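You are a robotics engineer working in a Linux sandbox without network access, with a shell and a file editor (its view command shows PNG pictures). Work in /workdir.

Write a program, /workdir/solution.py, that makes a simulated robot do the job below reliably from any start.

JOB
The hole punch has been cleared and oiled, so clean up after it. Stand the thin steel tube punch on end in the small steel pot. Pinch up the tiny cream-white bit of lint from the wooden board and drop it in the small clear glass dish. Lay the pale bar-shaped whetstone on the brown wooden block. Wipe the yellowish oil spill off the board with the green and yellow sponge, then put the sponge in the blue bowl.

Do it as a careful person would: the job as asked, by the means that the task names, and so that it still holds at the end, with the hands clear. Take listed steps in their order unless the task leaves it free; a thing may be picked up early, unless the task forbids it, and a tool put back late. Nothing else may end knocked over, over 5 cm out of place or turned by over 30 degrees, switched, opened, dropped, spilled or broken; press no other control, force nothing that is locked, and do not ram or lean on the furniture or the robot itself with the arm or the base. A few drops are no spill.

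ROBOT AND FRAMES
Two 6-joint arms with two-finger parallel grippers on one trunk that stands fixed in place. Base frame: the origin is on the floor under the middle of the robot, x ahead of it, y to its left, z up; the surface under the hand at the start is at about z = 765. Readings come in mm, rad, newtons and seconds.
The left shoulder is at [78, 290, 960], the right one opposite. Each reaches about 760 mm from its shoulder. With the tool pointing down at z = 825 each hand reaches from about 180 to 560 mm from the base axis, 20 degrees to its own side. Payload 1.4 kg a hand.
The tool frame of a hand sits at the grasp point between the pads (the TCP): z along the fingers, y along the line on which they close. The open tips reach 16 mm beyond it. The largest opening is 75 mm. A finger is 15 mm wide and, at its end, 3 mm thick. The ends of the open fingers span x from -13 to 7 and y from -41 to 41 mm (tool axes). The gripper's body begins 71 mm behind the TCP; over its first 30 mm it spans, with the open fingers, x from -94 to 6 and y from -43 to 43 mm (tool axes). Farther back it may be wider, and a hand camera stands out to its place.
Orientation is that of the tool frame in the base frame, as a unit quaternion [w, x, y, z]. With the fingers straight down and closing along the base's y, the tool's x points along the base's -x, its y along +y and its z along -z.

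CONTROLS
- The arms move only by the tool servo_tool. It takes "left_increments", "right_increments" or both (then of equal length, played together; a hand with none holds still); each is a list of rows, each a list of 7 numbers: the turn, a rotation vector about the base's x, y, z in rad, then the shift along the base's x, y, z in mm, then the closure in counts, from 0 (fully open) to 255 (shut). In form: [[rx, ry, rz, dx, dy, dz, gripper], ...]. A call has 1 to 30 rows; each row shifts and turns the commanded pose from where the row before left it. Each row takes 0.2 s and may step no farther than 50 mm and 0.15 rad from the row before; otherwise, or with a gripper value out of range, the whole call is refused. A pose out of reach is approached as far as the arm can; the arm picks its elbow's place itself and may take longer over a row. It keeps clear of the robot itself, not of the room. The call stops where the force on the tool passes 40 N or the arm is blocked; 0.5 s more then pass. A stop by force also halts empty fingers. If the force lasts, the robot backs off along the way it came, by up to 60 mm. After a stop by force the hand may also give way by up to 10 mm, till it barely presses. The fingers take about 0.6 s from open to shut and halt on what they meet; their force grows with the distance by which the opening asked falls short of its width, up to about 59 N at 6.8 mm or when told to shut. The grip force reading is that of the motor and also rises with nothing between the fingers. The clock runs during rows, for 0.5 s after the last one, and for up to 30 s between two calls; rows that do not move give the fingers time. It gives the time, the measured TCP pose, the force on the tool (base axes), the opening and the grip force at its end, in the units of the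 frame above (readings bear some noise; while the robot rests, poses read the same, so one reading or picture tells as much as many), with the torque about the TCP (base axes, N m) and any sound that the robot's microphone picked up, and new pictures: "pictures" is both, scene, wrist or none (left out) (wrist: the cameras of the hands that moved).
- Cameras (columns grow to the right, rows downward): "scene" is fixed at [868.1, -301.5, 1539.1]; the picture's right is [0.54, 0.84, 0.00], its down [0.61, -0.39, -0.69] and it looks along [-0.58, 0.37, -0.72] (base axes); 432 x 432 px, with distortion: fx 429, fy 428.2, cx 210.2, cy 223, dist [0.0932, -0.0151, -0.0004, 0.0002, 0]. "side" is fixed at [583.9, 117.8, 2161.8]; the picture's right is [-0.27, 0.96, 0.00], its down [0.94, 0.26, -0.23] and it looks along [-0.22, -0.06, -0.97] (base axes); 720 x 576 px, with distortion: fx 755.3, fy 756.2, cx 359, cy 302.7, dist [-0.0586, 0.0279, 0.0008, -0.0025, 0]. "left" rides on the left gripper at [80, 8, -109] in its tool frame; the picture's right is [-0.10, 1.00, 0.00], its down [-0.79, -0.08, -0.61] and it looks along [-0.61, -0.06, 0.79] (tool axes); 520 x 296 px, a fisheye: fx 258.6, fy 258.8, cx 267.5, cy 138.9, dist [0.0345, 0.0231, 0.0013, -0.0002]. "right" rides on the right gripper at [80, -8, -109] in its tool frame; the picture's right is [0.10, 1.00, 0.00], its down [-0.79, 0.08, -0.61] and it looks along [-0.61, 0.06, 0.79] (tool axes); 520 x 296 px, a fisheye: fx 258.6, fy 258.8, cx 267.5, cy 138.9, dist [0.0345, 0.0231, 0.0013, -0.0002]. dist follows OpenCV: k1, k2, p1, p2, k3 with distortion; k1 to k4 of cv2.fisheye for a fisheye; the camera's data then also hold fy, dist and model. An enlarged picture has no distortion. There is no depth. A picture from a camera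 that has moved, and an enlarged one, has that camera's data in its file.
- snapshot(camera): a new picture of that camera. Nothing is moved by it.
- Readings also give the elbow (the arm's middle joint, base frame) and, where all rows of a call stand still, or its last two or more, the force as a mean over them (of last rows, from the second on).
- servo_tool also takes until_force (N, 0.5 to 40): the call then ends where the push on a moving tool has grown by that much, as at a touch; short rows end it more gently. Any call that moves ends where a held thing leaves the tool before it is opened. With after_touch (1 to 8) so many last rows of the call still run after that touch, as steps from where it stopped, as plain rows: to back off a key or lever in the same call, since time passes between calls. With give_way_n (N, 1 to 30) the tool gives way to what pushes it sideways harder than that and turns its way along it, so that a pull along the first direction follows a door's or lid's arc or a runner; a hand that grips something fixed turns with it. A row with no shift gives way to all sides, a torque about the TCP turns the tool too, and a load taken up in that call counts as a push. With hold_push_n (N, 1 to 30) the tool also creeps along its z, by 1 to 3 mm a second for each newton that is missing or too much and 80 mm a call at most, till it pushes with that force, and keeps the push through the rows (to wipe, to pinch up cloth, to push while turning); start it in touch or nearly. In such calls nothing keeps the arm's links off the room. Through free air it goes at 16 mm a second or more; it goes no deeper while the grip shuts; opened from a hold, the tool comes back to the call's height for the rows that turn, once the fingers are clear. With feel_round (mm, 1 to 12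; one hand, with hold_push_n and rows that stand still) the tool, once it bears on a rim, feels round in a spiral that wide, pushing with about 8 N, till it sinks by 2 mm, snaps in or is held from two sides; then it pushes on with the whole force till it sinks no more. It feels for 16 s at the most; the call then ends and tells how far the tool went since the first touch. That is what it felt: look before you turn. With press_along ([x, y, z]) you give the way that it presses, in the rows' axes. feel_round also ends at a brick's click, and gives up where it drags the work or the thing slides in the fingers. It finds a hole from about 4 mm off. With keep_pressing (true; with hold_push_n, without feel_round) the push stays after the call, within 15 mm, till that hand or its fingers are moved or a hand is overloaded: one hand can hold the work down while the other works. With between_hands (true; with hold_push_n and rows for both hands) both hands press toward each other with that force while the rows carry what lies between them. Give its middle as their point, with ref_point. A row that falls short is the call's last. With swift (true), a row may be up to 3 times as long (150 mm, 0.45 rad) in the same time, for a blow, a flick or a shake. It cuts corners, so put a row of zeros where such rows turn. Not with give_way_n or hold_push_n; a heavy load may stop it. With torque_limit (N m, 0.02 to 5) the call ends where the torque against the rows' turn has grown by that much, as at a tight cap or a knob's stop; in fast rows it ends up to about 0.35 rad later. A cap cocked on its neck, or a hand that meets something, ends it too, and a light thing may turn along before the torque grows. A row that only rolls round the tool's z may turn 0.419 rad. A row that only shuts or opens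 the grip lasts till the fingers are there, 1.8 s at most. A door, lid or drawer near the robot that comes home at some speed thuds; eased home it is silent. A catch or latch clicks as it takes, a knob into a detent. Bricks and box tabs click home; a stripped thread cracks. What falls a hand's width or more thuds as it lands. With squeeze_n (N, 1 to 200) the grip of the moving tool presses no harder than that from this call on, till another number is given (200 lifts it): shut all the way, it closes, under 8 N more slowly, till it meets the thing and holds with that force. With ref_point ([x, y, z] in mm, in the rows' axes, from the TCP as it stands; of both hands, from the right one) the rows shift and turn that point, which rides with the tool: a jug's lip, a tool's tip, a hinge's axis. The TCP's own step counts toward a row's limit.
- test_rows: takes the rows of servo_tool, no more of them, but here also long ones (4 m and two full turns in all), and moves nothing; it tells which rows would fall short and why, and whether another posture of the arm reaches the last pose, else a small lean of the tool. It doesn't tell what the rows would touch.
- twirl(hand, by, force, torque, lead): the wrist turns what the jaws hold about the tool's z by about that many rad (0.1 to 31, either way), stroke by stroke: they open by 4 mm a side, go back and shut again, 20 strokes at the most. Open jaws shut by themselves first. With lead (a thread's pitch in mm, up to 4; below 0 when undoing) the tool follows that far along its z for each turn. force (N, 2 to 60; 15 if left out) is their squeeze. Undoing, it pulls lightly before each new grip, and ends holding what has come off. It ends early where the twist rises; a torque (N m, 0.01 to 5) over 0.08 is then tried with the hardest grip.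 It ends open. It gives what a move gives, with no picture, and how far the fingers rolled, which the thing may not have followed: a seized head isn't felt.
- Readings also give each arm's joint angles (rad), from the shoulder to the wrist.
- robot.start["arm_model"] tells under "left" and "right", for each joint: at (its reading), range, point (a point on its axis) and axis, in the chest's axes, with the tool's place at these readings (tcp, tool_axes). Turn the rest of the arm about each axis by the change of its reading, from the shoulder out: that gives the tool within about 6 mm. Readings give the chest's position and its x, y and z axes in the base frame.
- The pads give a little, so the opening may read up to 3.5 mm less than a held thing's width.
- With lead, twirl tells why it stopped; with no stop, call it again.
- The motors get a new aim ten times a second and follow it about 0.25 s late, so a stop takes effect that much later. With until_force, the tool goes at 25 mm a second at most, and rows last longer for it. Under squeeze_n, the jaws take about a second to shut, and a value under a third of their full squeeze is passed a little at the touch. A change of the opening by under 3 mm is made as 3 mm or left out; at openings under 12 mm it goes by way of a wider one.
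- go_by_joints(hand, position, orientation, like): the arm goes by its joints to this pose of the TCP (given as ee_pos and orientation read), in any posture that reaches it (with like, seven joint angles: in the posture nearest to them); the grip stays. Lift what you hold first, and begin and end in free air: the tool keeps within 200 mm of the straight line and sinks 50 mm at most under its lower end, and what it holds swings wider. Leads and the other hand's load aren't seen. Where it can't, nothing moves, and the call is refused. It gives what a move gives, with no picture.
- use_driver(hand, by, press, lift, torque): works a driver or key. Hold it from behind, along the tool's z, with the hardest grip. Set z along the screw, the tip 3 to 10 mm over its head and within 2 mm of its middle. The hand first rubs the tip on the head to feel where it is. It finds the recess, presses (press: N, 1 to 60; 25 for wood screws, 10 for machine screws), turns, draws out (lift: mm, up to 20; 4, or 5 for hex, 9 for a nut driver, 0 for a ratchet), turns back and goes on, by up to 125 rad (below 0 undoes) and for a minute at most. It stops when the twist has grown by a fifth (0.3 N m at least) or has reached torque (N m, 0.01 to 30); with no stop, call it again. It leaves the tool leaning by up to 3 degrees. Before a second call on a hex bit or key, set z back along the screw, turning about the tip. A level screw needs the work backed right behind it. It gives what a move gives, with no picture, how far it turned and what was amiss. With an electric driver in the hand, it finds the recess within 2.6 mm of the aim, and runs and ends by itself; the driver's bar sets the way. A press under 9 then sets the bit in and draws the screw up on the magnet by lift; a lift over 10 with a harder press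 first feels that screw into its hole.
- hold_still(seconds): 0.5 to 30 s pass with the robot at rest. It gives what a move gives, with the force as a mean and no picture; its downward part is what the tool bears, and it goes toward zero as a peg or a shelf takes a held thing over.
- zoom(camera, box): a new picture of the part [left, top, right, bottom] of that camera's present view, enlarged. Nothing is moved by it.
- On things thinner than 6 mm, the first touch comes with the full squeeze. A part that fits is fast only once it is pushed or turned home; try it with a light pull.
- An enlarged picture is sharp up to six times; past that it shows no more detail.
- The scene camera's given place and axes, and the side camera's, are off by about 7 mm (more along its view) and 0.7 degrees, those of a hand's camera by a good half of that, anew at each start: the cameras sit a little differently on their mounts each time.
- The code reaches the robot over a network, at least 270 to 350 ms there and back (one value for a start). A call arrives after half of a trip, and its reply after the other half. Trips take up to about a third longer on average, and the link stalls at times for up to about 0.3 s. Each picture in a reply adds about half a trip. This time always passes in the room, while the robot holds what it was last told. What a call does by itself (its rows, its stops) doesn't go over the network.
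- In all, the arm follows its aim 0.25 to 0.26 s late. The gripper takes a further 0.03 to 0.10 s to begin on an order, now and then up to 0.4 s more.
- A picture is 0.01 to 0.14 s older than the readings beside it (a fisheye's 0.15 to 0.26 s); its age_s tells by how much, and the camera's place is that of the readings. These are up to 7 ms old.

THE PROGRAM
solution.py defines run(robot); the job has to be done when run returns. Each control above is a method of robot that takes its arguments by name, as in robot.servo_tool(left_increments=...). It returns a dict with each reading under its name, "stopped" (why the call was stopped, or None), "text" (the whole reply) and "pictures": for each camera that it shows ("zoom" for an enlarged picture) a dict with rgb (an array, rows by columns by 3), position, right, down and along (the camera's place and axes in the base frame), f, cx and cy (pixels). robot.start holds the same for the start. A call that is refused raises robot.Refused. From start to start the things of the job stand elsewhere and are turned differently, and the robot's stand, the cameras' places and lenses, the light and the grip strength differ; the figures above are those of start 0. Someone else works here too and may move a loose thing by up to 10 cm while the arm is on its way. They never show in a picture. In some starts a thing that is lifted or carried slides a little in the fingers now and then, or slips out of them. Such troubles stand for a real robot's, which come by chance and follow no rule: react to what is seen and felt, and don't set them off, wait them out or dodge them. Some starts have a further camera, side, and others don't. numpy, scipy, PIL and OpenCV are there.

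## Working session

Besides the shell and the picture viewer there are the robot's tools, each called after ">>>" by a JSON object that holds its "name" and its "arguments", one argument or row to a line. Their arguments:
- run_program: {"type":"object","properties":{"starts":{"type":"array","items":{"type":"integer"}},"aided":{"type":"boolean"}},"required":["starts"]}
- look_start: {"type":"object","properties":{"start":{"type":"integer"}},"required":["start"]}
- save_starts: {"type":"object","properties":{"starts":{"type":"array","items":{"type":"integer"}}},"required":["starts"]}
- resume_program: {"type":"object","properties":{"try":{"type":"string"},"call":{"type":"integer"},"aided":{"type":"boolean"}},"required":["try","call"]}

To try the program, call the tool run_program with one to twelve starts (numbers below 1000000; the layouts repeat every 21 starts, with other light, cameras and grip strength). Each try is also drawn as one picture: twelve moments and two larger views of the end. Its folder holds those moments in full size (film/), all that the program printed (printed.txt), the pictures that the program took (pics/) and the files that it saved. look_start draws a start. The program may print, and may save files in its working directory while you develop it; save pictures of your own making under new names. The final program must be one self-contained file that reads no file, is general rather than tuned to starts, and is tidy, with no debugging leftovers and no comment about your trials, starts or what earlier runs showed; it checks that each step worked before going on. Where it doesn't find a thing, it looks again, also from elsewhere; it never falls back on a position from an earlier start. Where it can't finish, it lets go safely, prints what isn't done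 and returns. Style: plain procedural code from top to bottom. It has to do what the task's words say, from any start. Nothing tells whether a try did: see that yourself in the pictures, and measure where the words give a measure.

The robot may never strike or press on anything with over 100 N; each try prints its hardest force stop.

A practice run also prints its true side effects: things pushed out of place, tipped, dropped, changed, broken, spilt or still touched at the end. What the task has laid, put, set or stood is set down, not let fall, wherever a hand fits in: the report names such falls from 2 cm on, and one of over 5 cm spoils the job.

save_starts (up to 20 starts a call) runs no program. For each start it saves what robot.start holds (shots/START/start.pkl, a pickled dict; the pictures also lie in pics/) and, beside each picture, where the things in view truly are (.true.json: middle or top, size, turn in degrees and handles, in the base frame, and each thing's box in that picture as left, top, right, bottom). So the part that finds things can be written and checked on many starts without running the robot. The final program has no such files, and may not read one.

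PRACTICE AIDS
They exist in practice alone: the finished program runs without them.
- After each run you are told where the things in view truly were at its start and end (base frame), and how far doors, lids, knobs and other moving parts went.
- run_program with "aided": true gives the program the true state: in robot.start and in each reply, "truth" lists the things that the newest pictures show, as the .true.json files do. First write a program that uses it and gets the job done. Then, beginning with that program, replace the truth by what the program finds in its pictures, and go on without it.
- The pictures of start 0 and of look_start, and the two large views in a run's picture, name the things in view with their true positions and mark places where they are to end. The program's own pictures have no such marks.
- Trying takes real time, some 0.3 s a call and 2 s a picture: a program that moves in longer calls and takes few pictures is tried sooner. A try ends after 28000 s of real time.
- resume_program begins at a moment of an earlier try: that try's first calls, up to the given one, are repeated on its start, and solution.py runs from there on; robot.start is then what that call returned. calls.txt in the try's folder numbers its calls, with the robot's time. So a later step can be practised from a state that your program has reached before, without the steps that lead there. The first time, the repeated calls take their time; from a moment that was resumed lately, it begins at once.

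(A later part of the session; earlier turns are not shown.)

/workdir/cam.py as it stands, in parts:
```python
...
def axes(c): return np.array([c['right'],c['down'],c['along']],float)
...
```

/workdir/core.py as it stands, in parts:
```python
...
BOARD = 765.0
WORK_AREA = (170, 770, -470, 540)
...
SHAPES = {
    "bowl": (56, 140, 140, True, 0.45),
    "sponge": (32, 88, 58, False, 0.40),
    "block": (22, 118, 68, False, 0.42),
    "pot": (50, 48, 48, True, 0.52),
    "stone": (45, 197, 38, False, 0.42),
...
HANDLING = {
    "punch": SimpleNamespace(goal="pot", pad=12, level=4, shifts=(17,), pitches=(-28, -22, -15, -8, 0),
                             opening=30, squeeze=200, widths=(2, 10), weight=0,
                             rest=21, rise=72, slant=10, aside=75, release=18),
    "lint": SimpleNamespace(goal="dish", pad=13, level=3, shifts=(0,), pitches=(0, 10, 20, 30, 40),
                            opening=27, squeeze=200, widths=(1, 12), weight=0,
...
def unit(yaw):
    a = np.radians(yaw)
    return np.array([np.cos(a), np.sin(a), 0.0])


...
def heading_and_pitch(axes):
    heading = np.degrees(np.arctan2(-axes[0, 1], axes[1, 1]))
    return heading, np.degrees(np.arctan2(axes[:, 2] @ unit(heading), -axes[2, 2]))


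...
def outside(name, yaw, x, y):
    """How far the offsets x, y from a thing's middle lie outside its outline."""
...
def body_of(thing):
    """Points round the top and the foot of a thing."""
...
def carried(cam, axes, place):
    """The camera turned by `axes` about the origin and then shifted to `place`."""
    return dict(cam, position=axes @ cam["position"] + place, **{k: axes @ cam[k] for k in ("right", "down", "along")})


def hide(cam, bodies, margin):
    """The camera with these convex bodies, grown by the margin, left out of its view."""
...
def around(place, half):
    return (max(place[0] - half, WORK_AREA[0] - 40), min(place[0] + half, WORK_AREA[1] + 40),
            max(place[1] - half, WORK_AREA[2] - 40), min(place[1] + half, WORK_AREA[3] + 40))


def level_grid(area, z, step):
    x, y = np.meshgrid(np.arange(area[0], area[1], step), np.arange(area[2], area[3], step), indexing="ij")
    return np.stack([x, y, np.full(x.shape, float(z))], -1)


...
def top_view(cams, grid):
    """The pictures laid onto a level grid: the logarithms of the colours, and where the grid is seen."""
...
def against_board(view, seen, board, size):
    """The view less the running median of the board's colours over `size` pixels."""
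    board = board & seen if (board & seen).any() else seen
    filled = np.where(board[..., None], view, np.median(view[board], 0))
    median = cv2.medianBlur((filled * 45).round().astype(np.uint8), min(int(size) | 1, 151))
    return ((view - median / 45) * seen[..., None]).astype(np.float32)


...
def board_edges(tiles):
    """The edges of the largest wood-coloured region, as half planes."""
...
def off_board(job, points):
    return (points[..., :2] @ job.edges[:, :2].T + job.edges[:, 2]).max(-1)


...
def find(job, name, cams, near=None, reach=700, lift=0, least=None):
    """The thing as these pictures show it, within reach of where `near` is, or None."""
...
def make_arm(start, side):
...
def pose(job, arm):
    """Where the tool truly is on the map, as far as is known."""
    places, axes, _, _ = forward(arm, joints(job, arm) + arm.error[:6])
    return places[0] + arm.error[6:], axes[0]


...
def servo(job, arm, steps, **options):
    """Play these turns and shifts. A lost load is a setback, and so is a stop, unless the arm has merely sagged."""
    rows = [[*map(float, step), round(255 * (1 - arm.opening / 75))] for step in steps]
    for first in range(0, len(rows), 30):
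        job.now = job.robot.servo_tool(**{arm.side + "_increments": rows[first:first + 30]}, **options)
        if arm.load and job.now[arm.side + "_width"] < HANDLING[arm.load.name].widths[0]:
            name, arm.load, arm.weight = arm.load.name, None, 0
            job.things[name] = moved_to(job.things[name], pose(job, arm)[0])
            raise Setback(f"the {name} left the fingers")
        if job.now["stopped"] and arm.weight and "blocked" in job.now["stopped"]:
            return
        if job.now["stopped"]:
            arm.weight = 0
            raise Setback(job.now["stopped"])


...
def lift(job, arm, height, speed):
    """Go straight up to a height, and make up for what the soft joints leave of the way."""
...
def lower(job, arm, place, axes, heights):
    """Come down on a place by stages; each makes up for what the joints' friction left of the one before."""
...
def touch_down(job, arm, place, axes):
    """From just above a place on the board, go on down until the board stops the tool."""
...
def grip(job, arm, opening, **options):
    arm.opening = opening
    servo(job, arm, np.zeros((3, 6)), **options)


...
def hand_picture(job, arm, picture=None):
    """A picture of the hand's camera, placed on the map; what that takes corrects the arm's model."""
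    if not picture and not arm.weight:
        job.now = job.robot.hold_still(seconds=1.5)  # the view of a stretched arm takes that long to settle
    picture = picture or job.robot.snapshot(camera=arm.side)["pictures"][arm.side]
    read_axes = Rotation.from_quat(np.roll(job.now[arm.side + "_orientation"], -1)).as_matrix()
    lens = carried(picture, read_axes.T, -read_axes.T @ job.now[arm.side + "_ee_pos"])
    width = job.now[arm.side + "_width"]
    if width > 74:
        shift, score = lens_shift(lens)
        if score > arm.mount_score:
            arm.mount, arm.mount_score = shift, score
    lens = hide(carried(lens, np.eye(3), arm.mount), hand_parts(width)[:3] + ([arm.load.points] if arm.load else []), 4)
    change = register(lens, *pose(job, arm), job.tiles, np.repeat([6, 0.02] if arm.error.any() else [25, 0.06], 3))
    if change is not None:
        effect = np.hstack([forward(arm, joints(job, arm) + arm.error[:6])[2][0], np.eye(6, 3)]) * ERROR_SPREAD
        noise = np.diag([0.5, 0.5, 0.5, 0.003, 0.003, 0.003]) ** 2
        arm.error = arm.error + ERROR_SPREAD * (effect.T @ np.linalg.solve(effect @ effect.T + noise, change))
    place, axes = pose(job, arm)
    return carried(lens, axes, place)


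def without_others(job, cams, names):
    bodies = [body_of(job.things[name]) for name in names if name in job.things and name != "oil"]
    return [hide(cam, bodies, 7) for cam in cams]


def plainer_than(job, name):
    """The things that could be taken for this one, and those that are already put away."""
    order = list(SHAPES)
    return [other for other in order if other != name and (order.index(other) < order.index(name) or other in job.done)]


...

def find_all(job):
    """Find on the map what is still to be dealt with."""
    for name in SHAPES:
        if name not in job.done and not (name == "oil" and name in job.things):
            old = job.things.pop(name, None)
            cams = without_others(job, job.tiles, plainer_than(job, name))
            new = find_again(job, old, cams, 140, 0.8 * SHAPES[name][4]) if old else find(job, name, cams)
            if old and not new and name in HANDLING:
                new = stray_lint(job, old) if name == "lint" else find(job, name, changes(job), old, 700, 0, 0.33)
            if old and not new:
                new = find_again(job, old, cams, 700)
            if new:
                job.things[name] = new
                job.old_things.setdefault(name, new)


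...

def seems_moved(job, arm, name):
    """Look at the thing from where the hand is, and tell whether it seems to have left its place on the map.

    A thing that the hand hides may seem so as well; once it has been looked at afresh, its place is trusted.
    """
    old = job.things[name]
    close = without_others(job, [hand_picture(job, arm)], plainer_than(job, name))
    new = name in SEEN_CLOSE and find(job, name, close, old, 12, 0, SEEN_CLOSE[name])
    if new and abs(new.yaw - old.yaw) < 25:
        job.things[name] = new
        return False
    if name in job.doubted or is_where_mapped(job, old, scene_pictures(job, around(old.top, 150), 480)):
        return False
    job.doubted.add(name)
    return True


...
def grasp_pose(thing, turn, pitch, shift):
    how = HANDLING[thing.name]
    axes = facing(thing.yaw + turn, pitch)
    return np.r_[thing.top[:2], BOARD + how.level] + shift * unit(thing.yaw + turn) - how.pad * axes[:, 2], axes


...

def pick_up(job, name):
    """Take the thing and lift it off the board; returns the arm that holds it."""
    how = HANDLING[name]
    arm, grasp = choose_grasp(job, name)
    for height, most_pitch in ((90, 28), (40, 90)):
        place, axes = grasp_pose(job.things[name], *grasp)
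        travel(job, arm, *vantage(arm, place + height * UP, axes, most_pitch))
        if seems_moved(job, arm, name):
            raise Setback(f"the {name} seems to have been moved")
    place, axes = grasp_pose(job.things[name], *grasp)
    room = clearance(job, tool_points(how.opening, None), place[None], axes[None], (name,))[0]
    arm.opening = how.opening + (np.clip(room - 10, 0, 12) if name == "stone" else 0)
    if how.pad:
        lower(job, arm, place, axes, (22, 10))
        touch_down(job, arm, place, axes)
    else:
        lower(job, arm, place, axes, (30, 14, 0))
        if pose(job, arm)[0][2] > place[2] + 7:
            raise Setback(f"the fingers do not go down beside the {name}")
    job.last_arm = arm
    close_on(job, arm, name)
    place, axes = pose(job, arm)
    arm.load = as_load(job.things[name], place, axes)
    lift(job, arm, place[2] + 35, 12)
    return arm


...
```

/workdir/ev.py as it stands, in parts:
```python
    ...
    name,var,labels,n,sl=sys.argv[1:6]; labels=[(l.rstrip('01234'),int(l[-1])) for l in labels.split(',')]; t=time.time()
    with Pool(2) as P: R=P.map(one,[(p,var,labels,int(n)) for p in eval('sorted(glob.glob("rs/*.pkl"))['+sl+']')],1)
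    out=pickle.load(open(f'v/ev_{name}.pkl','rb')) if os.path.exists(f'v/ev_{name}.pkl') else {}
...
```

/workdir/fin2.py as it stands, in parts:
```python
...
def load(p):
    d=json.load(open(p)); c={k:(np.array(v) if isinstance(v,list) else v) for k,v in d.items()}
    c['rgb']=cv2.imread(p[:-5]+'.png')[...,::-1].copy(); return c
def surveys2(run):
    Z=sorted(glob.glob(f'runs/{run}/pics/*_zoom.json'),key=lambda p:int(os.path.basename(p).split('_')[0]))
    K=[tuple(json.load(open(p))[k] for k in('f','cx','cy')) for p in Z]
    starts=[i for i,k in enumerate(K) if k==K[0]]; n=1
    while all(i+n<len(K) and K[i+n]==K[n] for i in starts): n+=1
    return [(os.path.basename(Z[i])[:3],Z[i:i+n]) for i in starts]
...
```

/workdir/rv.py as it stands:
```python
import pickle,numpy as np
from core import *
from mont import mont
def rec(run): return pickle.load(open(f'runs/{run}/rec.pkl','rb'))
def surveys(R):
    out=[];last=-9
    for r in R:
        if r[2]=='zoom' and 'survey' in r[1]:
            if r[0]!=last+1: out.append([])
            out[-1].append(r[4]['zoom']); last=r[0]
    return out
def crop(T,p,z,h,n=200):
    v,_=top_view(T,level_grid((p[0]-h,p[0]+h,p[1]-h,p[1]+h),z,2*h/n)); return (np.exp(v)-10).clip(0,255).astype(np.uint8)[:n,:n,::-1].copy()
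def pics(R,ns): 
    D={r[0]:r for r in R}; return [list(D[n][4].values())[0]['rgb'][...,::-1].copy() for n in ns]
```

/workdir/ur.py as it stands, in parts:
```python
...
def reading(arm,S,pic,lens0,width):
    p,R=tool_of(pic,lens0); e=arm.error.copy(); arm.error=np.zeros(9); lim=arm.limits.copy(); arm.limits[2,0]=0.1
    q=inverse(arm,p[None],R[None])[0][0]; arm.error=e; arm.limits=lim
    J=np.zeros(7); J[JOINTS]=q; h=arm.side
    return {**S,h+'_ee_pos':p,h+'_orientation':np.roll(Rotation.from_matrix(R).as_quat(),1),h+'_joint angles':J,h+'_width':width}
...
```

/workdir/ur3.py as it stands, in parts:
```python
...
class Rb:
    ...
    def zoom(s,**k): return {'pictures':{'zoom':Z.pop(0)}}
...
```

View /workdir/runs/058_start305009/film.png

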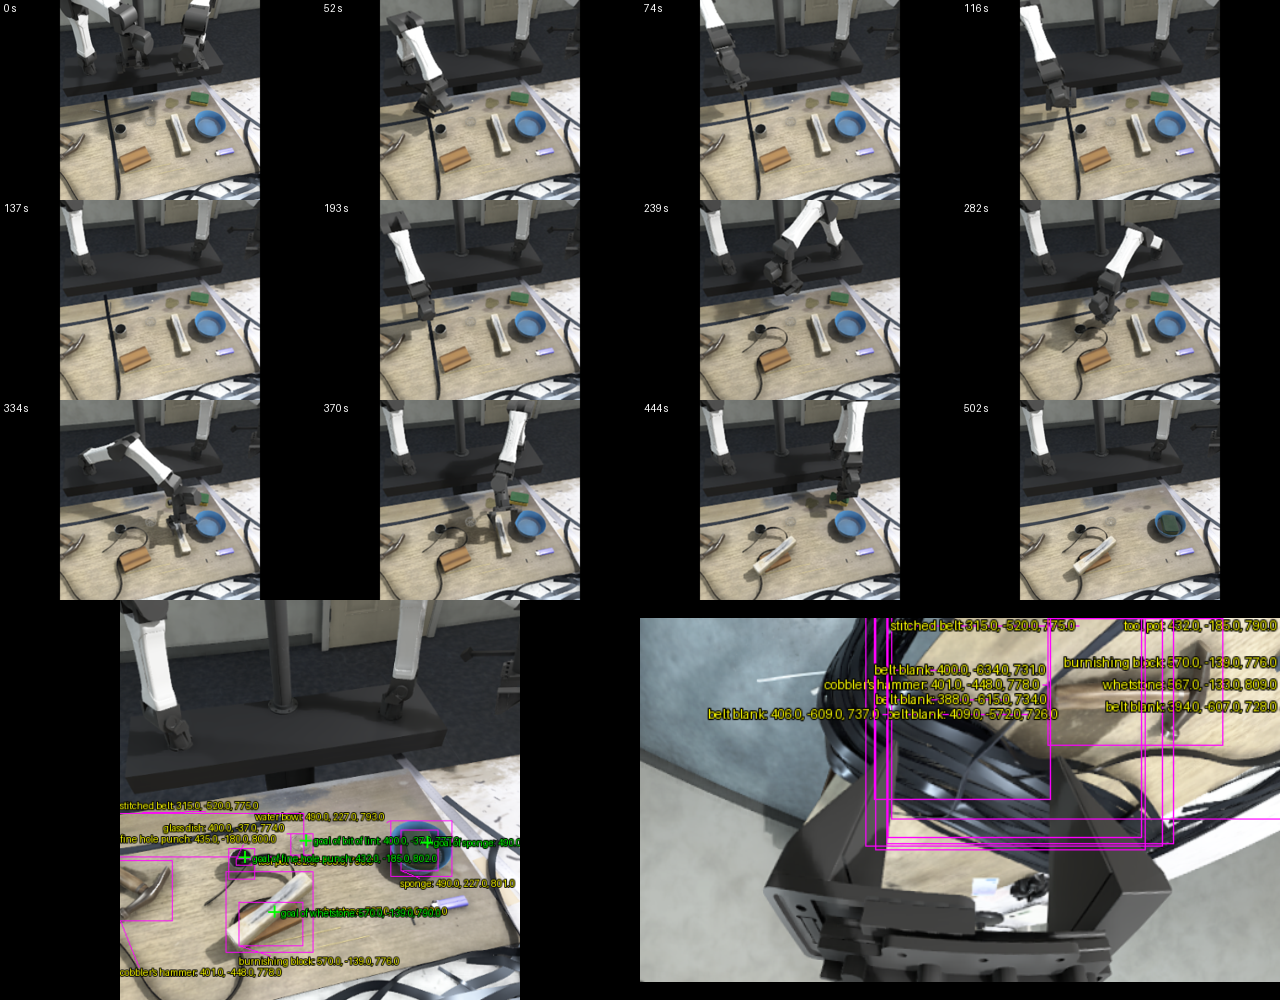

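```bash
cd /workdir; export OMP_NUM_THREADS=1 OPENBLAS_NUM_THREADS=1; cat ur.py | sed -n 1,30p; cat > d61.py <<'E'
from fin2 import *
np.set_printoptions(suppress=True,linewidth=200,precision=1)
S=surveys2('058_start221001'); print([s[0] for s in S])
for k in (0,2,3):
    A=[load(p) for p in S[k][1]]; job=SimpleNamespace(edges=board_edges(A),things={},old_things={},done=set(),tiles=A,old_tiles=A)
    find_all(job); print(k,{n:(t.top[:2].round().tolist(),round(float(t.yaw)),round(t.score,2)) for n,t in job.things.items()})
    if k==0: pickle.dump((job.things,job.edges),open('v/u2.pkl','wb')); g=level_grid(WORK_AREA,BOARD,1.2); v,s=top_view(A,g); cv2.imwrite('v/a.png',(np.exp(v)-10)[...,::-1].clip(0,255).astype(np.uint8))
E
python d61.py; awk '{print}' runs/058_start305009/calls.txt | sed -n 1,75p | tr '\n' ';' | sed 's/ s / /g; s/servo_tool/S/g; s/snapshot/P/g; s/hold_still/H/g; s/zoom/Z/g'
```

```text
# offline replay of the hand pictures of an unaided run (start readings from a logged run of the same start)
import sys,glob,os,core
from fin2 import *
np.set_printoptions(suppress=True,linewidth=200,precision=1)
def tool_of(pic,lens0):
    A=np.array([pic[k] for k in('right','down','along')]).T; B=np.array([lens0[k] for k in('right','down','along')]).T
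    R=Rotation.from_matrix(A@B.T).as_matrix(); return pic['position']-R@lens0['position'],R
def reading(arm,S,pic,lens0,width):
    p,R=tool_of(pic,lens0); e=arm.error.copy(); arm.error=np.zeros(9); lim=arm.limits.copy(); arm.limits[2,0]=0.1
    q=inverse(arm,p[None],R[None])[0][0]; arm.error=e; arm.limits=lim
    J=np.zeros(7); J[JOINTS]=q; h=arm.side
    return {**S,h+'_ee_pos':p,h+'_orientation':np.roll(Rotation.from_matrix(R).as_quat(),1),h+'_joint angles':J,h+'_width':width}
def setup(run,logged):
    R0=rec(logged)[0]; S=dict(R0[3]); S['pictures']=R0[4]
    T=[hide(load(p),[],0) for p in surveys2(run)[0][1]]
    job=SimpleNamespace(now=S,tiles=T,arms=[make_arm(S,s) for s in('left','right')],things={},edges=board_edges(T))
    L={}
    for a in job.arms:
        hand_picture(job,a,S['pictures'][a.side]); Rr=Rotation.from_quat(np.roll(S[a.side+'_orientation'],-1)).as_matrix()
        L[a.side]=carried(S['pictures'][a.side],Rr.T,-Rr.T@S[a.side+'_ee_pos'])
    return job,S,L
_r=core.register
def reg(*a):
    r=_r(*a); print('  reg','FAIL' if r is None else (r[:3],np.degrees(r[3:]))); return r
core.register=reg
if __name__=='__main__':
    for run,fs in (('050_start84013',('015','017','036','039')),('051_start84013',('015','017','031','035'))):
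        job,S,L=setup(run,'051_start84013'); arm=job.arms[1]; print(run,arm.mount,arm.mount_score)
        for f,w in zip(fs,(75,75,5.5,5.5)):
            pic=load(f'runs/{run}/pics/{f}_right.json'); job.now=reading(arm,S,pic,L['right'],w)
['004', '044', '087', '139', '189', '238', '285', '332', '379', '426', '472', '538']
0 {'bowl': ([568.0, 246.0], 0, 0.87), 'sponge': ([318.0, 274.0], -88, 0.47), 'block': ([635.0, -91.0], -9, 0.53), 'pot': ([509.0, -211.0], 0, 1.05), 'dish': ([498.0, 20.0], 0, 0.36), 'oil': ([394.0, 158.0], 0, 0.78), 'punch': ([364.0, -232.0], 63, 0.69), 'lint': ([355.0, 60.0], 0, 0.58)}
2 {'bowl': ([568.0, 246.0], 0, 0.87), 'sponge': ([318.0, 274.0], -88, 0.51), 'block': ([635.0, -89.0], -9, 0.53), 'pot': ([509.0, -211.0], 0, 1.0), 'dish': ([498.0, 20.0], 0, 0.34), 'oil': ([396.0, 160.0], 0, 0.77), 'lint': ([454.0, 396.0], 0, 0.48)}
3 {'bowl': ([568.0, 246.0], 0, 0.87), 'sponge': ([318.0, 274.0], -88, 0.5), 'block': ([635.0, -89.0], -9, 0.53), 'pot': ([509.0, -211.0], 0, 0.99), 'dish': ([498.0, 20.0], 0, 0.36), 'oil': ([394.0, 158.0], 0, 0.77), 'lint': ([454.0, 396.0], 0, 0.47)}
1 3.4 S;2 7.1 S;3 7.5 Z;4 8.0 Z;5 8.5 Z;6 9.1 Z;7 9.6 Z;8 10.2 Z;9 45.0 S;10 47.4 H;11 47.7 P;12 52.2 S;13 54.5 H;14 54.9 P;15 60.0 S;16 61.4 S;17 63.0 S;18 64.0 S;19 65.7 S;20 67.9 S;21 69.6 S;22 73.6 S;23 75.3 S;24 77.8 S;25 81.3 S;26 81.6 Z;27 82.1 Z;28 82.7 Z;29 83.2 Z;30 83.8 Z;31 84.3 Z;32 116.0 S;33 118.3 H;34 118.7 P;35 122.4 Z;36 123.9 S;37 126.3 H;38 126.7 P;39 130.0 Z;40 131.8 S;41 134.3 S;42 137.4 S;43 137.8 Z;44 138.3 Z;45 138.9 Z;46 139.4 Z;47 140.0 Z;48 140.5 Z;49 173.0 S;50 175.3 H;51 175.7 P;52 180.0 S;53 182.4 H;54 182.7 P;55 186.9 S;56 188.3 S;57 189.8 S;58 190.9 S;59 192.6 S;60 194.9 S;61 197.8 S;62 200.2 H;63 200.7 P;64 202.5 Z;65 205.4 S;66 207.3 S;67 209.7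 H;68 210.1 P;69 213.7 S;70 216.2 S;71 217.8 S;72 220.4 S;73 224.0 S;74 224.5 Z;75 225.0 Z;
```

```bash
cd /workdir && export OMP_NUM_THREADS=1 OPENBLAS_NUM_THREADS=1; cp v/a.png v/b.png; ls runs/058_start305009/pics | grep right.png | head -12 | tr '\n' ' '; cat > d62.py <<'E'
from fin2 import *
import glob
S=surveys2('058_start305009'); ims=[]
for k in (0,1,2):
    A=[load(p) for p in S[k][1]]; ims.append(crop(A,np.array([300,-260,765]),768,110,296))
P=sorted(glob.glob('runs/058_start305009/pics/*_right.png'))
I=[cv2.imread(p) for p in P]; print(P[:10])
top=np.hstack(ims+[np.zeros((296,1560-888,3),np.uint8)])
cv2.imwrite('v/a.png',np.vstack([top,np.hstack(I[3:6]),np.hstack(I[6:9])]))
E
python d62.py
```

```text
000_right.png 013_right.png 017_right.png 042_right.png 047_right.png 063_right.png 067_right.png 077_right.png 083_right.png 140_right.png 145_right.png ['runs/058_start305009/pics/000_right.png', 'runs/058_start305009/pics/013_right.png', 'runs/058_start305009/pics/017_right.png', 'runs/058_start305009/pics/042_right.png', 'runs/058_start305009/pics/047_right.png', 'runs/058_start305009/pics/063_right.png', 'runs/058_start305009/pics/067_right.png', 'runs/058_start305009/pics/077_right.png', 'runs/058_start305009/pics/083_right.png', 'runs/058_start305009/pics/140_right.png']
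```

View /workdir/v/a.png

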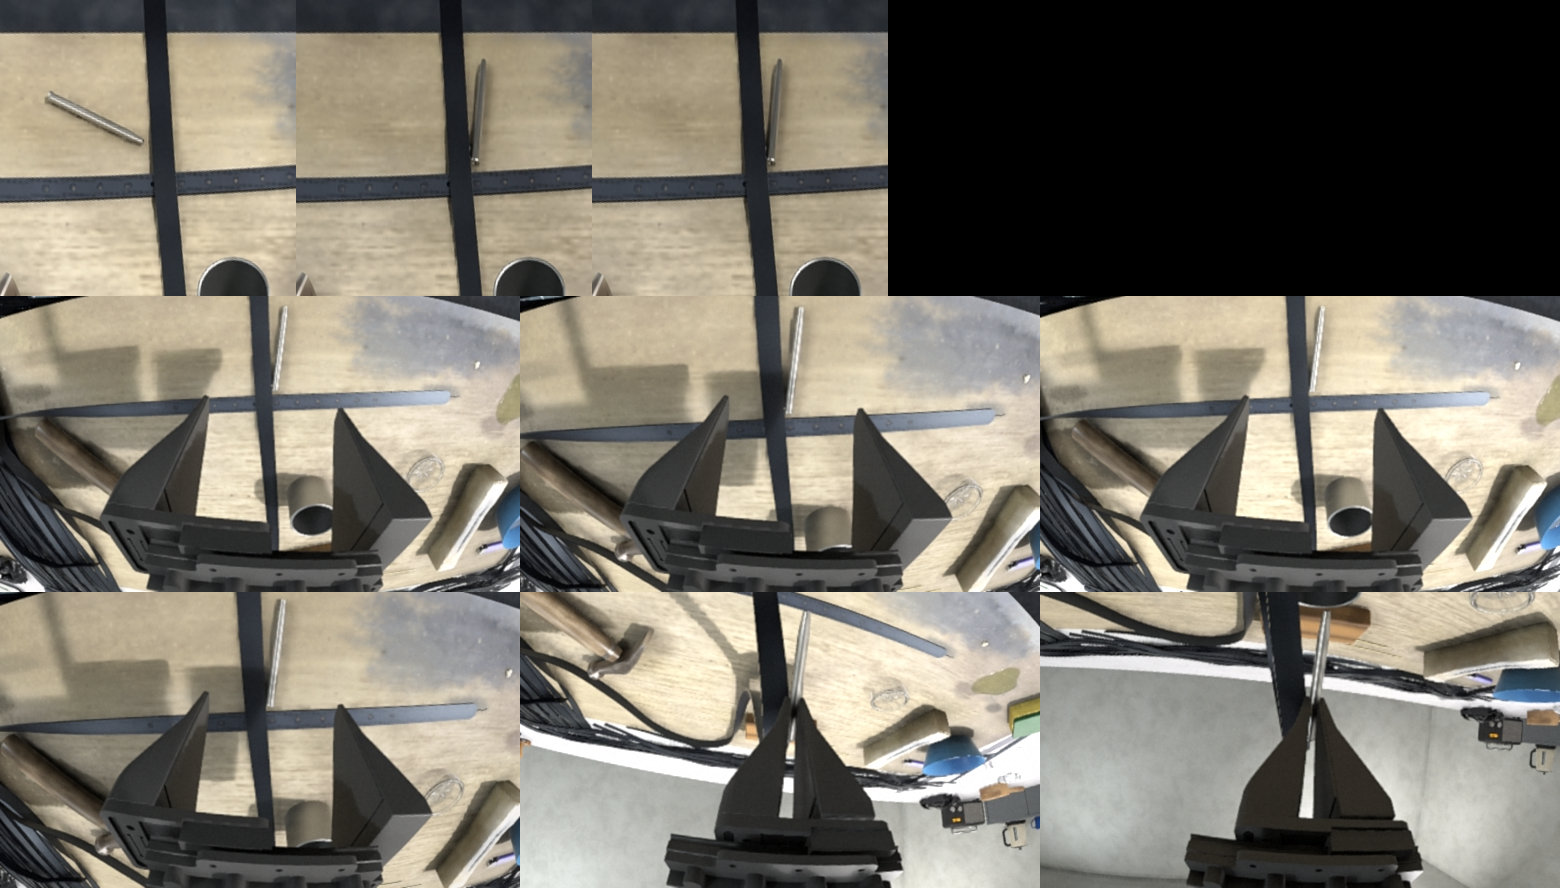

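View /workdir/v/b.png

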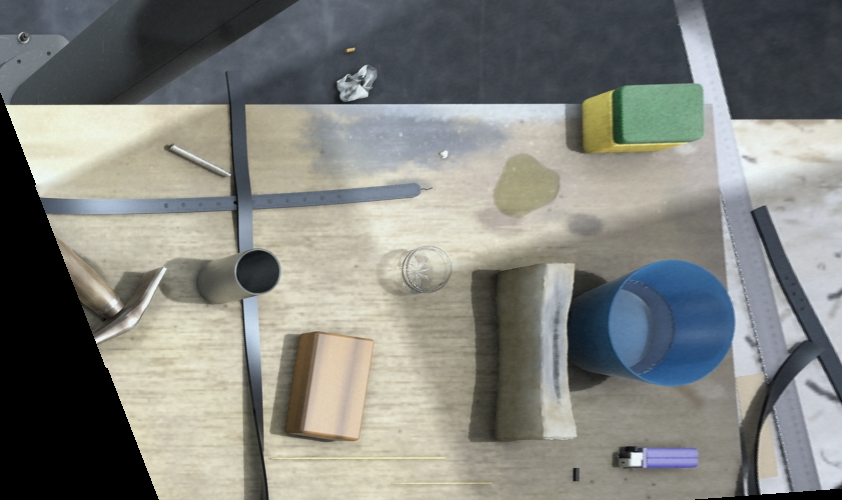

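>>> {"name": "save_starts", "arguments": {
  "starts": [221001,305009]
}}

```text
shots/221001: start.pkl, pics/000_scene.true.json, pics/000_right.true.json, pics/000_left.true.json, pics/000_side.true.json
shots/305009: start.pkl, pics/000_scene.true.json, pics/000_right.true.json, pics/000_left.true.json, pics/000_side.true.json
```

```bash
cd /workdir && export OMP_NUM_THREADS=1 OPENBLAS_NUM_THREADS=1; cat > d63.py <<'E'
from ur import *
core.register=_r=core.register
run='058_start221001'; S=pickle.load(open('shots/221001/start.pkl','rb'))
T=[hide(load(p),[],0) for p in surveys2(run)[2][1]]; things,edges=pickle.load(open('v/u2.pkl','rb'))
job=SimpleNamespace(now=S,tiles=T,arms=[make_arm(S,s) for s in('left','right')],things=things,edges=edges,done=set()); L={}
def sh(t): return t and (t.top[:2].round().tolist(),round(float(t.yaw)),round(t.score,2))
print('masked',sh(find(job,'stone',without_others(job,T,plainer_than(job,'stone')),least=0.01)),'bare',sh(find(job,'stone',T,least=0.01)))
for a in job.arms:
    hand_picture(job,a,S['pictures'][a.side]); Rr=Rotation.from_quat(np.roll(S[a.side+'_orientation'],-1)).as_matrix()
    L[a.side]=carried(S['pictures'][a.side],Rr.T,-Rr.T@S[a.side+'_ee_pos'])
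P=[p for p in sorted(glob.glob(f'runs/{run}/pics/*t.json')) if 87<int(os.path.basename(p)[:3])<139]; ims=[]
for p in P:
    a=job.arms['right' in p]; pic=load(p); job.now=reading(a,S,pic,L[a.side],75); cam=hand_picture(job,a,pic)
    print(p[-14:],pose(job,a)[0],sh(find(job,'stone',without_others(job,[cam],plainer_than(job,'stone')),least=0.01)),sh(find(job,'stone',[cam],least=0.01))); ims.append(pic['rgb'][::2,::2,::-1])
cv2.imwrite('v/a.png',np.vstack([np.hstack((ims+[ims[0]*0]*6)[i:i+6]) for i in range(0,len(ims),6)]))
E
sleep 20; python d63.py | grep -v "  reg (" 
```

```text
masked ([516.0, 366.0], 21, 0.24) bare ([598.0, 132.0], 2, 0.64)
/096_left.json [304.6 370.7 913.3] ([400.0, 404.0], 10, 0.25) ([400.0, 404.0], 10, 0.25)
/100_left.json [449.8 403.  917.7] ([764.0, 32.0], -93, 0.48) ([764.0, 36.0], -93, 0.46)
/103_left.json [285.  199.  913.4] ([428.0, 394.0], 12, 0.34) ([428.0, 394.0], 12, 0.34)
/107_left.json [423.1 128.  917.9] ([762.0, -8.0], 87, 0.46) ([762.0, -10.0], 87, 0.47)
/111_left.json [182.8  87.2 909.1] ([490.0, 142.0], 0, 0.28) ([490.0, 142.0], 0, 0.28)
/114_left.json [260.3 -48.3 915.8] ([738.0, -118.0], -78, 0.25) ([738.0, -120.0], -76, 0.27)
119_right.json [ 294.1 -364.   917.8] ([408.0, -314.0], -92, 0.18) ([408.0, -318.0], -92, 0.19)
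123_right.json [ 449.3 -406.4  920.7] ([764.0, -76.0], 84, 0.54) ([764.0, -76.0], 84, 0.53)
126_right.json [ 284.6 -194.6  913.7] ([310.0, 24.0], -90, 0.22) ([304.0, 24.0], -94, 0.2)
130_right.json [ 423.1 -132.7  915.1] ([322.0, 38.0], -90, 0.17) ([322.0, 38.0], -90, 0.18)
133_right.json [183.6 -80.3 916.5] ([716.0, -32.0], 84, 0.39) ([718.0, -32.0], 86, 0.44)
137_right.json [259.2  45.4 916. ] ([420.0, 332.0], 9, 0.3) ([312.0, 66.0], -81, 0.23)
```

```bash
cd /workdir && python - <<'E'
s=open('core.py').read()
s=s.replace('''def find_all(job):''','''def find_in_front(job, name):
    """A tall thing that stands in front of a plainer one, and so is partly left out of the view with that."""
    thing = SHAPES[name][0] > 20 and find(job, name, job.tiles)
    if not thing:
        return None
    others = [job.things[other] for other in plainer_than(job, name) if other in job.things]
    gaps = [outside(other.name, other.yaw, *(body_of(thing) - other.top).T[:2]).min() for other in others]
    return thing if min(gaps, default=0) > -12 else None


def find_all(job):''')
old='''            if old and not new and name in HANDLING:
'''
assert old in s
s=s.replace(old,'''            new = new or find_in_front(job, name)
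'''+old)
open('core.py','w').write(s)
E
cat > solution.py <<'E'
import numpy as np
def run(robot):
    s=robot.start; print({k:s[k] for k in s if k.startswith('right_')})
    s=robot.servo_tool(right_increments=[[0,0,0,0,0,0,255]]*2,pictures='wrist'); print(s['right_width'])
    s=robot.servo_tool(right_increments=[[0,0,0,0,0,12,255]]*3,pictures='wrist'); print(s['right_width'],s['right_contact_force'])
    robot.zoom(camera='right',box=[200,0,360,160])
E
python - <<'E'
import glob,re
W=[]
for p in glob.glob('/workdir/runs/0[3-5]*/log.txt'):
    t=open(p).read().split('is_in_place punch True')[0]
    W+=[float(x) for x in re.findall(r'pick_up/(?:close_on/)?grip .* w ([\d.]+)',t)]
print(sorted(W))
E
```

```text
[4.9, 4.9, 5.0, 5.4, 5.4, 5.4, 5.4, 5.4, 5.4, 5.4, 5.5, 5.5, 5.5, 5.5, 5.5, 5.5, 5.5, 5.5, 5.5, 5.5, 5.5, 5.5, 5.5, 5.5, 5.5, 5.5, 5.5, 5.6, 5.6, 5.6, 5.6, 6.6, 32.7, 32.7, 41.7]
```

>>> {"name": "resume_program", "arguments": {
  "try": "058_start305009",
  "call": 59
}}

```text
start 305009: the program ran to its end; ended at 196 s after 3 calls; force stops 0; side effects: punch is still touched; sponge was laid on the spill, not wiped over it; picture: runs/060_start305009/film.png
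truly, at the start (base frame, mm): fine hole punch middle [268.0, -290.0, 768.0], turned 64.0 degrees; tool pot middle [431.0, -184.0, 790.0], turned -89.0 degrees; bit of lint middle [260.0, 0.0, 767.0], turned -90.0 degrees; glass dish middle [400.0, -37.0, 774.0], turned -90.0 degrees; whetstone middle [499.0, 80.0, 788.0], turned 0.0 degrees; burnishing block middle [570.0, -139.0, 776.0], turned -77.0 degrees; sponge middle [314.0, 246.0, 781.0]; water bowl middle [490.0, 227.0, 793.0], turned 142.0 degrees; steel rule middle [484.0, 398.0, 762.0], turned 14.0 degrees; lighter middle [620.0, 250.0, 770.0], turned -90.0 degrees; leather scrap middle [640.0, 160.0, 766.0], turned -90.0 degrees; looped strap middle [509.0, -333.0, 773.0], its own corners [[160.0, -255.0, 763.0], [385.0, -631.0, 791.0], [666.0, -377.0, 765.0], [667.0, -213.0, 766.0]], 96% lying open; oily skewer middle [620.0, -100.0, 766.0], turned -90.0 degrees; short skewer middle [650.0, 0.0, 766.0], turned -90.0 degrees; cobbler's hammer middle [401.0, -448.0, 778.0], turned 47.0 degrees; scrap of card middle [583.0, 384.0, 760.0], its own corners [[519.0, 391.0, 760.0], [524.0, 358.0, 760.0], [648.0, 377.0, 760.0], [642.0, 410.0, 760.0]], 100% lying open
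truly, at the end (base frame, mm): fine hole punch middle [259.0, -225.0, 794.0], turned 175.0 degrees; tool pot middle [431.0, -184.0, 790.0], turned -89.0 degrees; bit of lint middle [260.0, 0.0, 767.0], turned -90.0 degrees; glass dish middle [400.0, -37.0, 774.0], turned -90.0 degrees; whetstone middle [499.0, 80.0, 788.0], turned 0.0 degrees; burnishing block middle [570.0, -139.0, 776.0], turned -77.0 degrees; sponge middle [314.0, 246.0, 781.0]; water bowl middle [490.0, 227.0, 793.0], turned 142.0 degrees; cobbler's hammer middle [401.0, -448.0, 778.0], turned 47.0 degrees; looped strap middle [508.0, -332.0, 775.0], its own corners [[163.0, -253.0, 754.0], [386.0, -631.0, 790.0], [666.0, -377.0, 765.0], [663.0, -213.0, 766.0]], 95% lying open; stitched belt middle [315.0, -520.0, 775.0], its own corners [[295.0, -34.0, 766.0], [250.0, -1016.0, 770.0], [366.0, -793.0, 779.0], [329.0, -366.0, 766.0]], 100% lying open; brown paper middle [320.0, 751.0, 769.0], its own corners [[248.0, 811.0, 774.0], [288.0, 676.0, 780.0], [378.0, 687.0, 785.0], [363.0, 835.0, 774.0]], 100% lying open; steel rule middle [484.0, 398.0, 762.0], turned 14.0 degrees; oily skewer middle [620.0, -100.0, 766.0], turned -90.0 degrees; belt blank middle [409.0, -572.0, 726.0], its own corners [[527.0, -538.0, 781.0], [361.0, -603.0, 797.0], [189.0, -529.0, 424.0], [861.0, -578.0, 764.0]], 100% lying open; pattern strip middle [536.0, 486.0, 761.0], its own corners [[742.0, 607.0, 761.0], [320.0, 388.0, 762.0], [378.0, 392.0, 762.0], [751.0, 590.0, 761.0]], 100% lying open
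{'right_ee_pos': [280.5, -229.3, 784.8], 'right_orientation': [-0.1, 0.03, 0.994, -0.012], 'right_contact_force': [0.6, -0.9, 5.8], 'right_mean force': [0.43, -0.08, 6.52], 'right_torque': [0.02, -0.11, 0.0], 'right_width': 5.0, 'right_grasp_force': 59.3, 'right_joint angles': [0.234, 0.49, 0.0, 2.124, 0.728, 1.541, 0.291], 'right_elbow': [199.9, -266.1, 1193.3]}
5.0
4.6 [0.0, -0.6, -2.2]
```

```bash
cd /workdir && cp core_v8.py solution.py; python - <<'E'
import cv2,glob,numpy as np
P=sorted(glob.glob('runs/060_start305009/pics/*.png')); print(P)
I=[cv2.imread(p) for p in P]; I=[cv2.resize(i,None,fx=296/i.shape[0],fy=296/i.shape[0]) for i in I]
cv2.imwrite('v/a.png',np.hstack(I[-3:]))
E
grep -l "w 6.6" runs/0[3-5]*/log.txt
```

```text
['runs/060_start305009/pics/075_right.png', 'runs/060_start305009/pics/076_right.png', 'runs/060_start305009/pics/077_zoom.png']
runs/030_start149/log.txt
runs/035_start157/log.txt
runs/054_start179/log.txt
```

View /workdir/v/a.png

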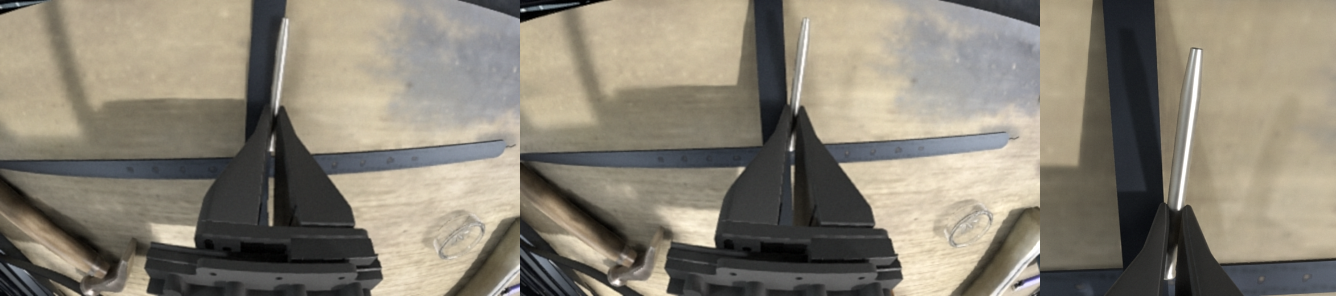

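```bash
cd /workdir && python - <<'E'
s=open('core.py').read()
s=s.replace('''def seems_moved(job, arm, name):''','''def is_hemmed_in(job, place, axes):
    """Whether the map shows something dark, such as a strap, where the fingertips come down for this grasp."""
    tips, heading = place + 12 * axes[:, 2], heading_and_pitch(axes)[0]
    grid = level_grid(around(tips, 70), BOARD + 2, 1)
    view = against_board(*top_view(job.tiles, grid), off_board(job, grid) < 0, 100)
    along, across = (abs((grid - tips) @ unit(heading + turn)) for turn in (0, 90))
    return np.percentile(view[(along < 8) & (abs(across - 14) < 5), 0], 8) < -0.55


def seems_moved(job, arm, name):''')
old='''    if how.pad:
        lower(job, arm, place, axes, (22, 10))
'''
assert old in s
s=s.replace(old,'''    if how.pad:
        if is_hemmed_in(job, place, axes):
            make_room(job, arm, place, axes)
        lower(job, arm, place, axes, (22, 10))
''')
s=s.replace('''def pick_up(job, name):''','''def make_room(job, arm, place, axes):
    """Set the fingertips down close beside a thing and spread them, to push aside what would be pinched with it."""
    arm.opening = 22
    lower(job, arm, place, axes, (22, 10))
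    touch_down(job, arm, place, axes)
    grip(job, arm, 56)
    lift(job, arm, place[2] + 24, 10)
    grip(job, arm, 22)


def pick_up(job, name):''')
open('core.py','w').write(s)
E
export OMP_NUM_THREADS=1 OPENBLAS_NUM_THREADS=1; cat > d64.py <<'E'
import pickle,glob,inspect,core
from fin2 import *
src=inspect.getsource(core.is_hemmed_in).replace(' < -0.55',''); exec(src)
out={'punch':[],'lint':[]}
for p in sorted(glob.glob('rs/*.pkl')):
    D=pickle.load(open(p,'rb'))
    for c in D['cases']:
        if c['label'] in(('punch',1),('lint',1)):
            n=c['label'][0]; job=SimpleNamespace(tiles=D['tiles'][c['tiles']],edges=D['edges']); t=c['things'].get(n)
            if t: out[n].append((round(float(is_hemmed_in(job,*grasp_pose(t,0 if n=='punch' else -45,0,17*(n=='punch'))))*100),p[3:-4].replace('_start',':'),round(t.yaw)))
for n in out: o=sorted(out[n]); print(n,len(o),o[:9],o[len(o)//2])
A=[load(p) for p in surveys2('058_start305009')[2][1]]; B=[load(p) for p in surveys2('058_start305009')[0][1]]
job=SimpleNamespace(edges=board_edges(B),things={},old_things={},done=set(),tiles=B,old_tiles=B); job.old_tiles=job.tiles=[hide(b,[],0) for b in B]; find_all(job); job.tiles=[hide(a,[],0) for a in A]; find_all(job)
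t=job.things['punch']; print(t,is_hemmed_in(job,*grasp_pose(t,0,-28,17))); pickle.dump(job.things,open('v/u3.pkl','wb'))
# how dark straps read in other lights
V=[]
for p in sorted(glob.glob('rs/*.pkl'))[::3]:
    D=pickle.load(open(p,'rb')); c=[c for c in D['cases'] if c['label']==('punch',1)]
    if not c or 'punch' not in c[0]['things']: continue
    t=c[0]['things']['punch']; job=SimpleNamespace(tiles=D['tiles'][0],edges=D['edges'])
    V.append([round(100*float(is_hemmed_in(job,*grasp_pose(SimpleNamespace(name='punch',top=t.top+d,yaw=y),0,0,0)))) for d,y in (([0,62,0],0),([28,130,0],90))])
print(V)
E
python d64.py
```

```text
punch 69 [(-142, '021:130', 45), (-136, '021:130', 45), (-135, '020:86', 64), (-17, '020:85', 63), (-12, '030:149', -90), (-6, '023:51', 63), (-5, '016:71', 62), (-5, '051:52509', 64), (-5, '054:52509', 64)] (-2, '021:93', 63)
lint 86 [(-100, '021:102', 0), (-93, '030:131', 0), (-75, '021:102', 0), (-47, '018:90', 0), (-32, '018:84', 0), (-32, '018:84', 0), (-32, '018:84', 0), (-27, '016:69', 0), (-27, '018:87', 0)] (-23, '054:115518', 0)
namespace(name='punch', top=array([ 273.  , -235.75,  768.  ]), yaw=np.float64(-4.5), score=0.6966361403465271) -1.4808464
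[[-120, -98], [-163, -113], [-159, -104], [-151, -106], [-147, -101], [-135, -96], [-135, -96], [-122, -2], [-148, -107], [-128, -86], [-144, -113], [-128, -86], [-2, 0], [-129, -82], [-134, -116], [-146, -109], [-100, -112], [-153, -111], [-100, -112]]
```

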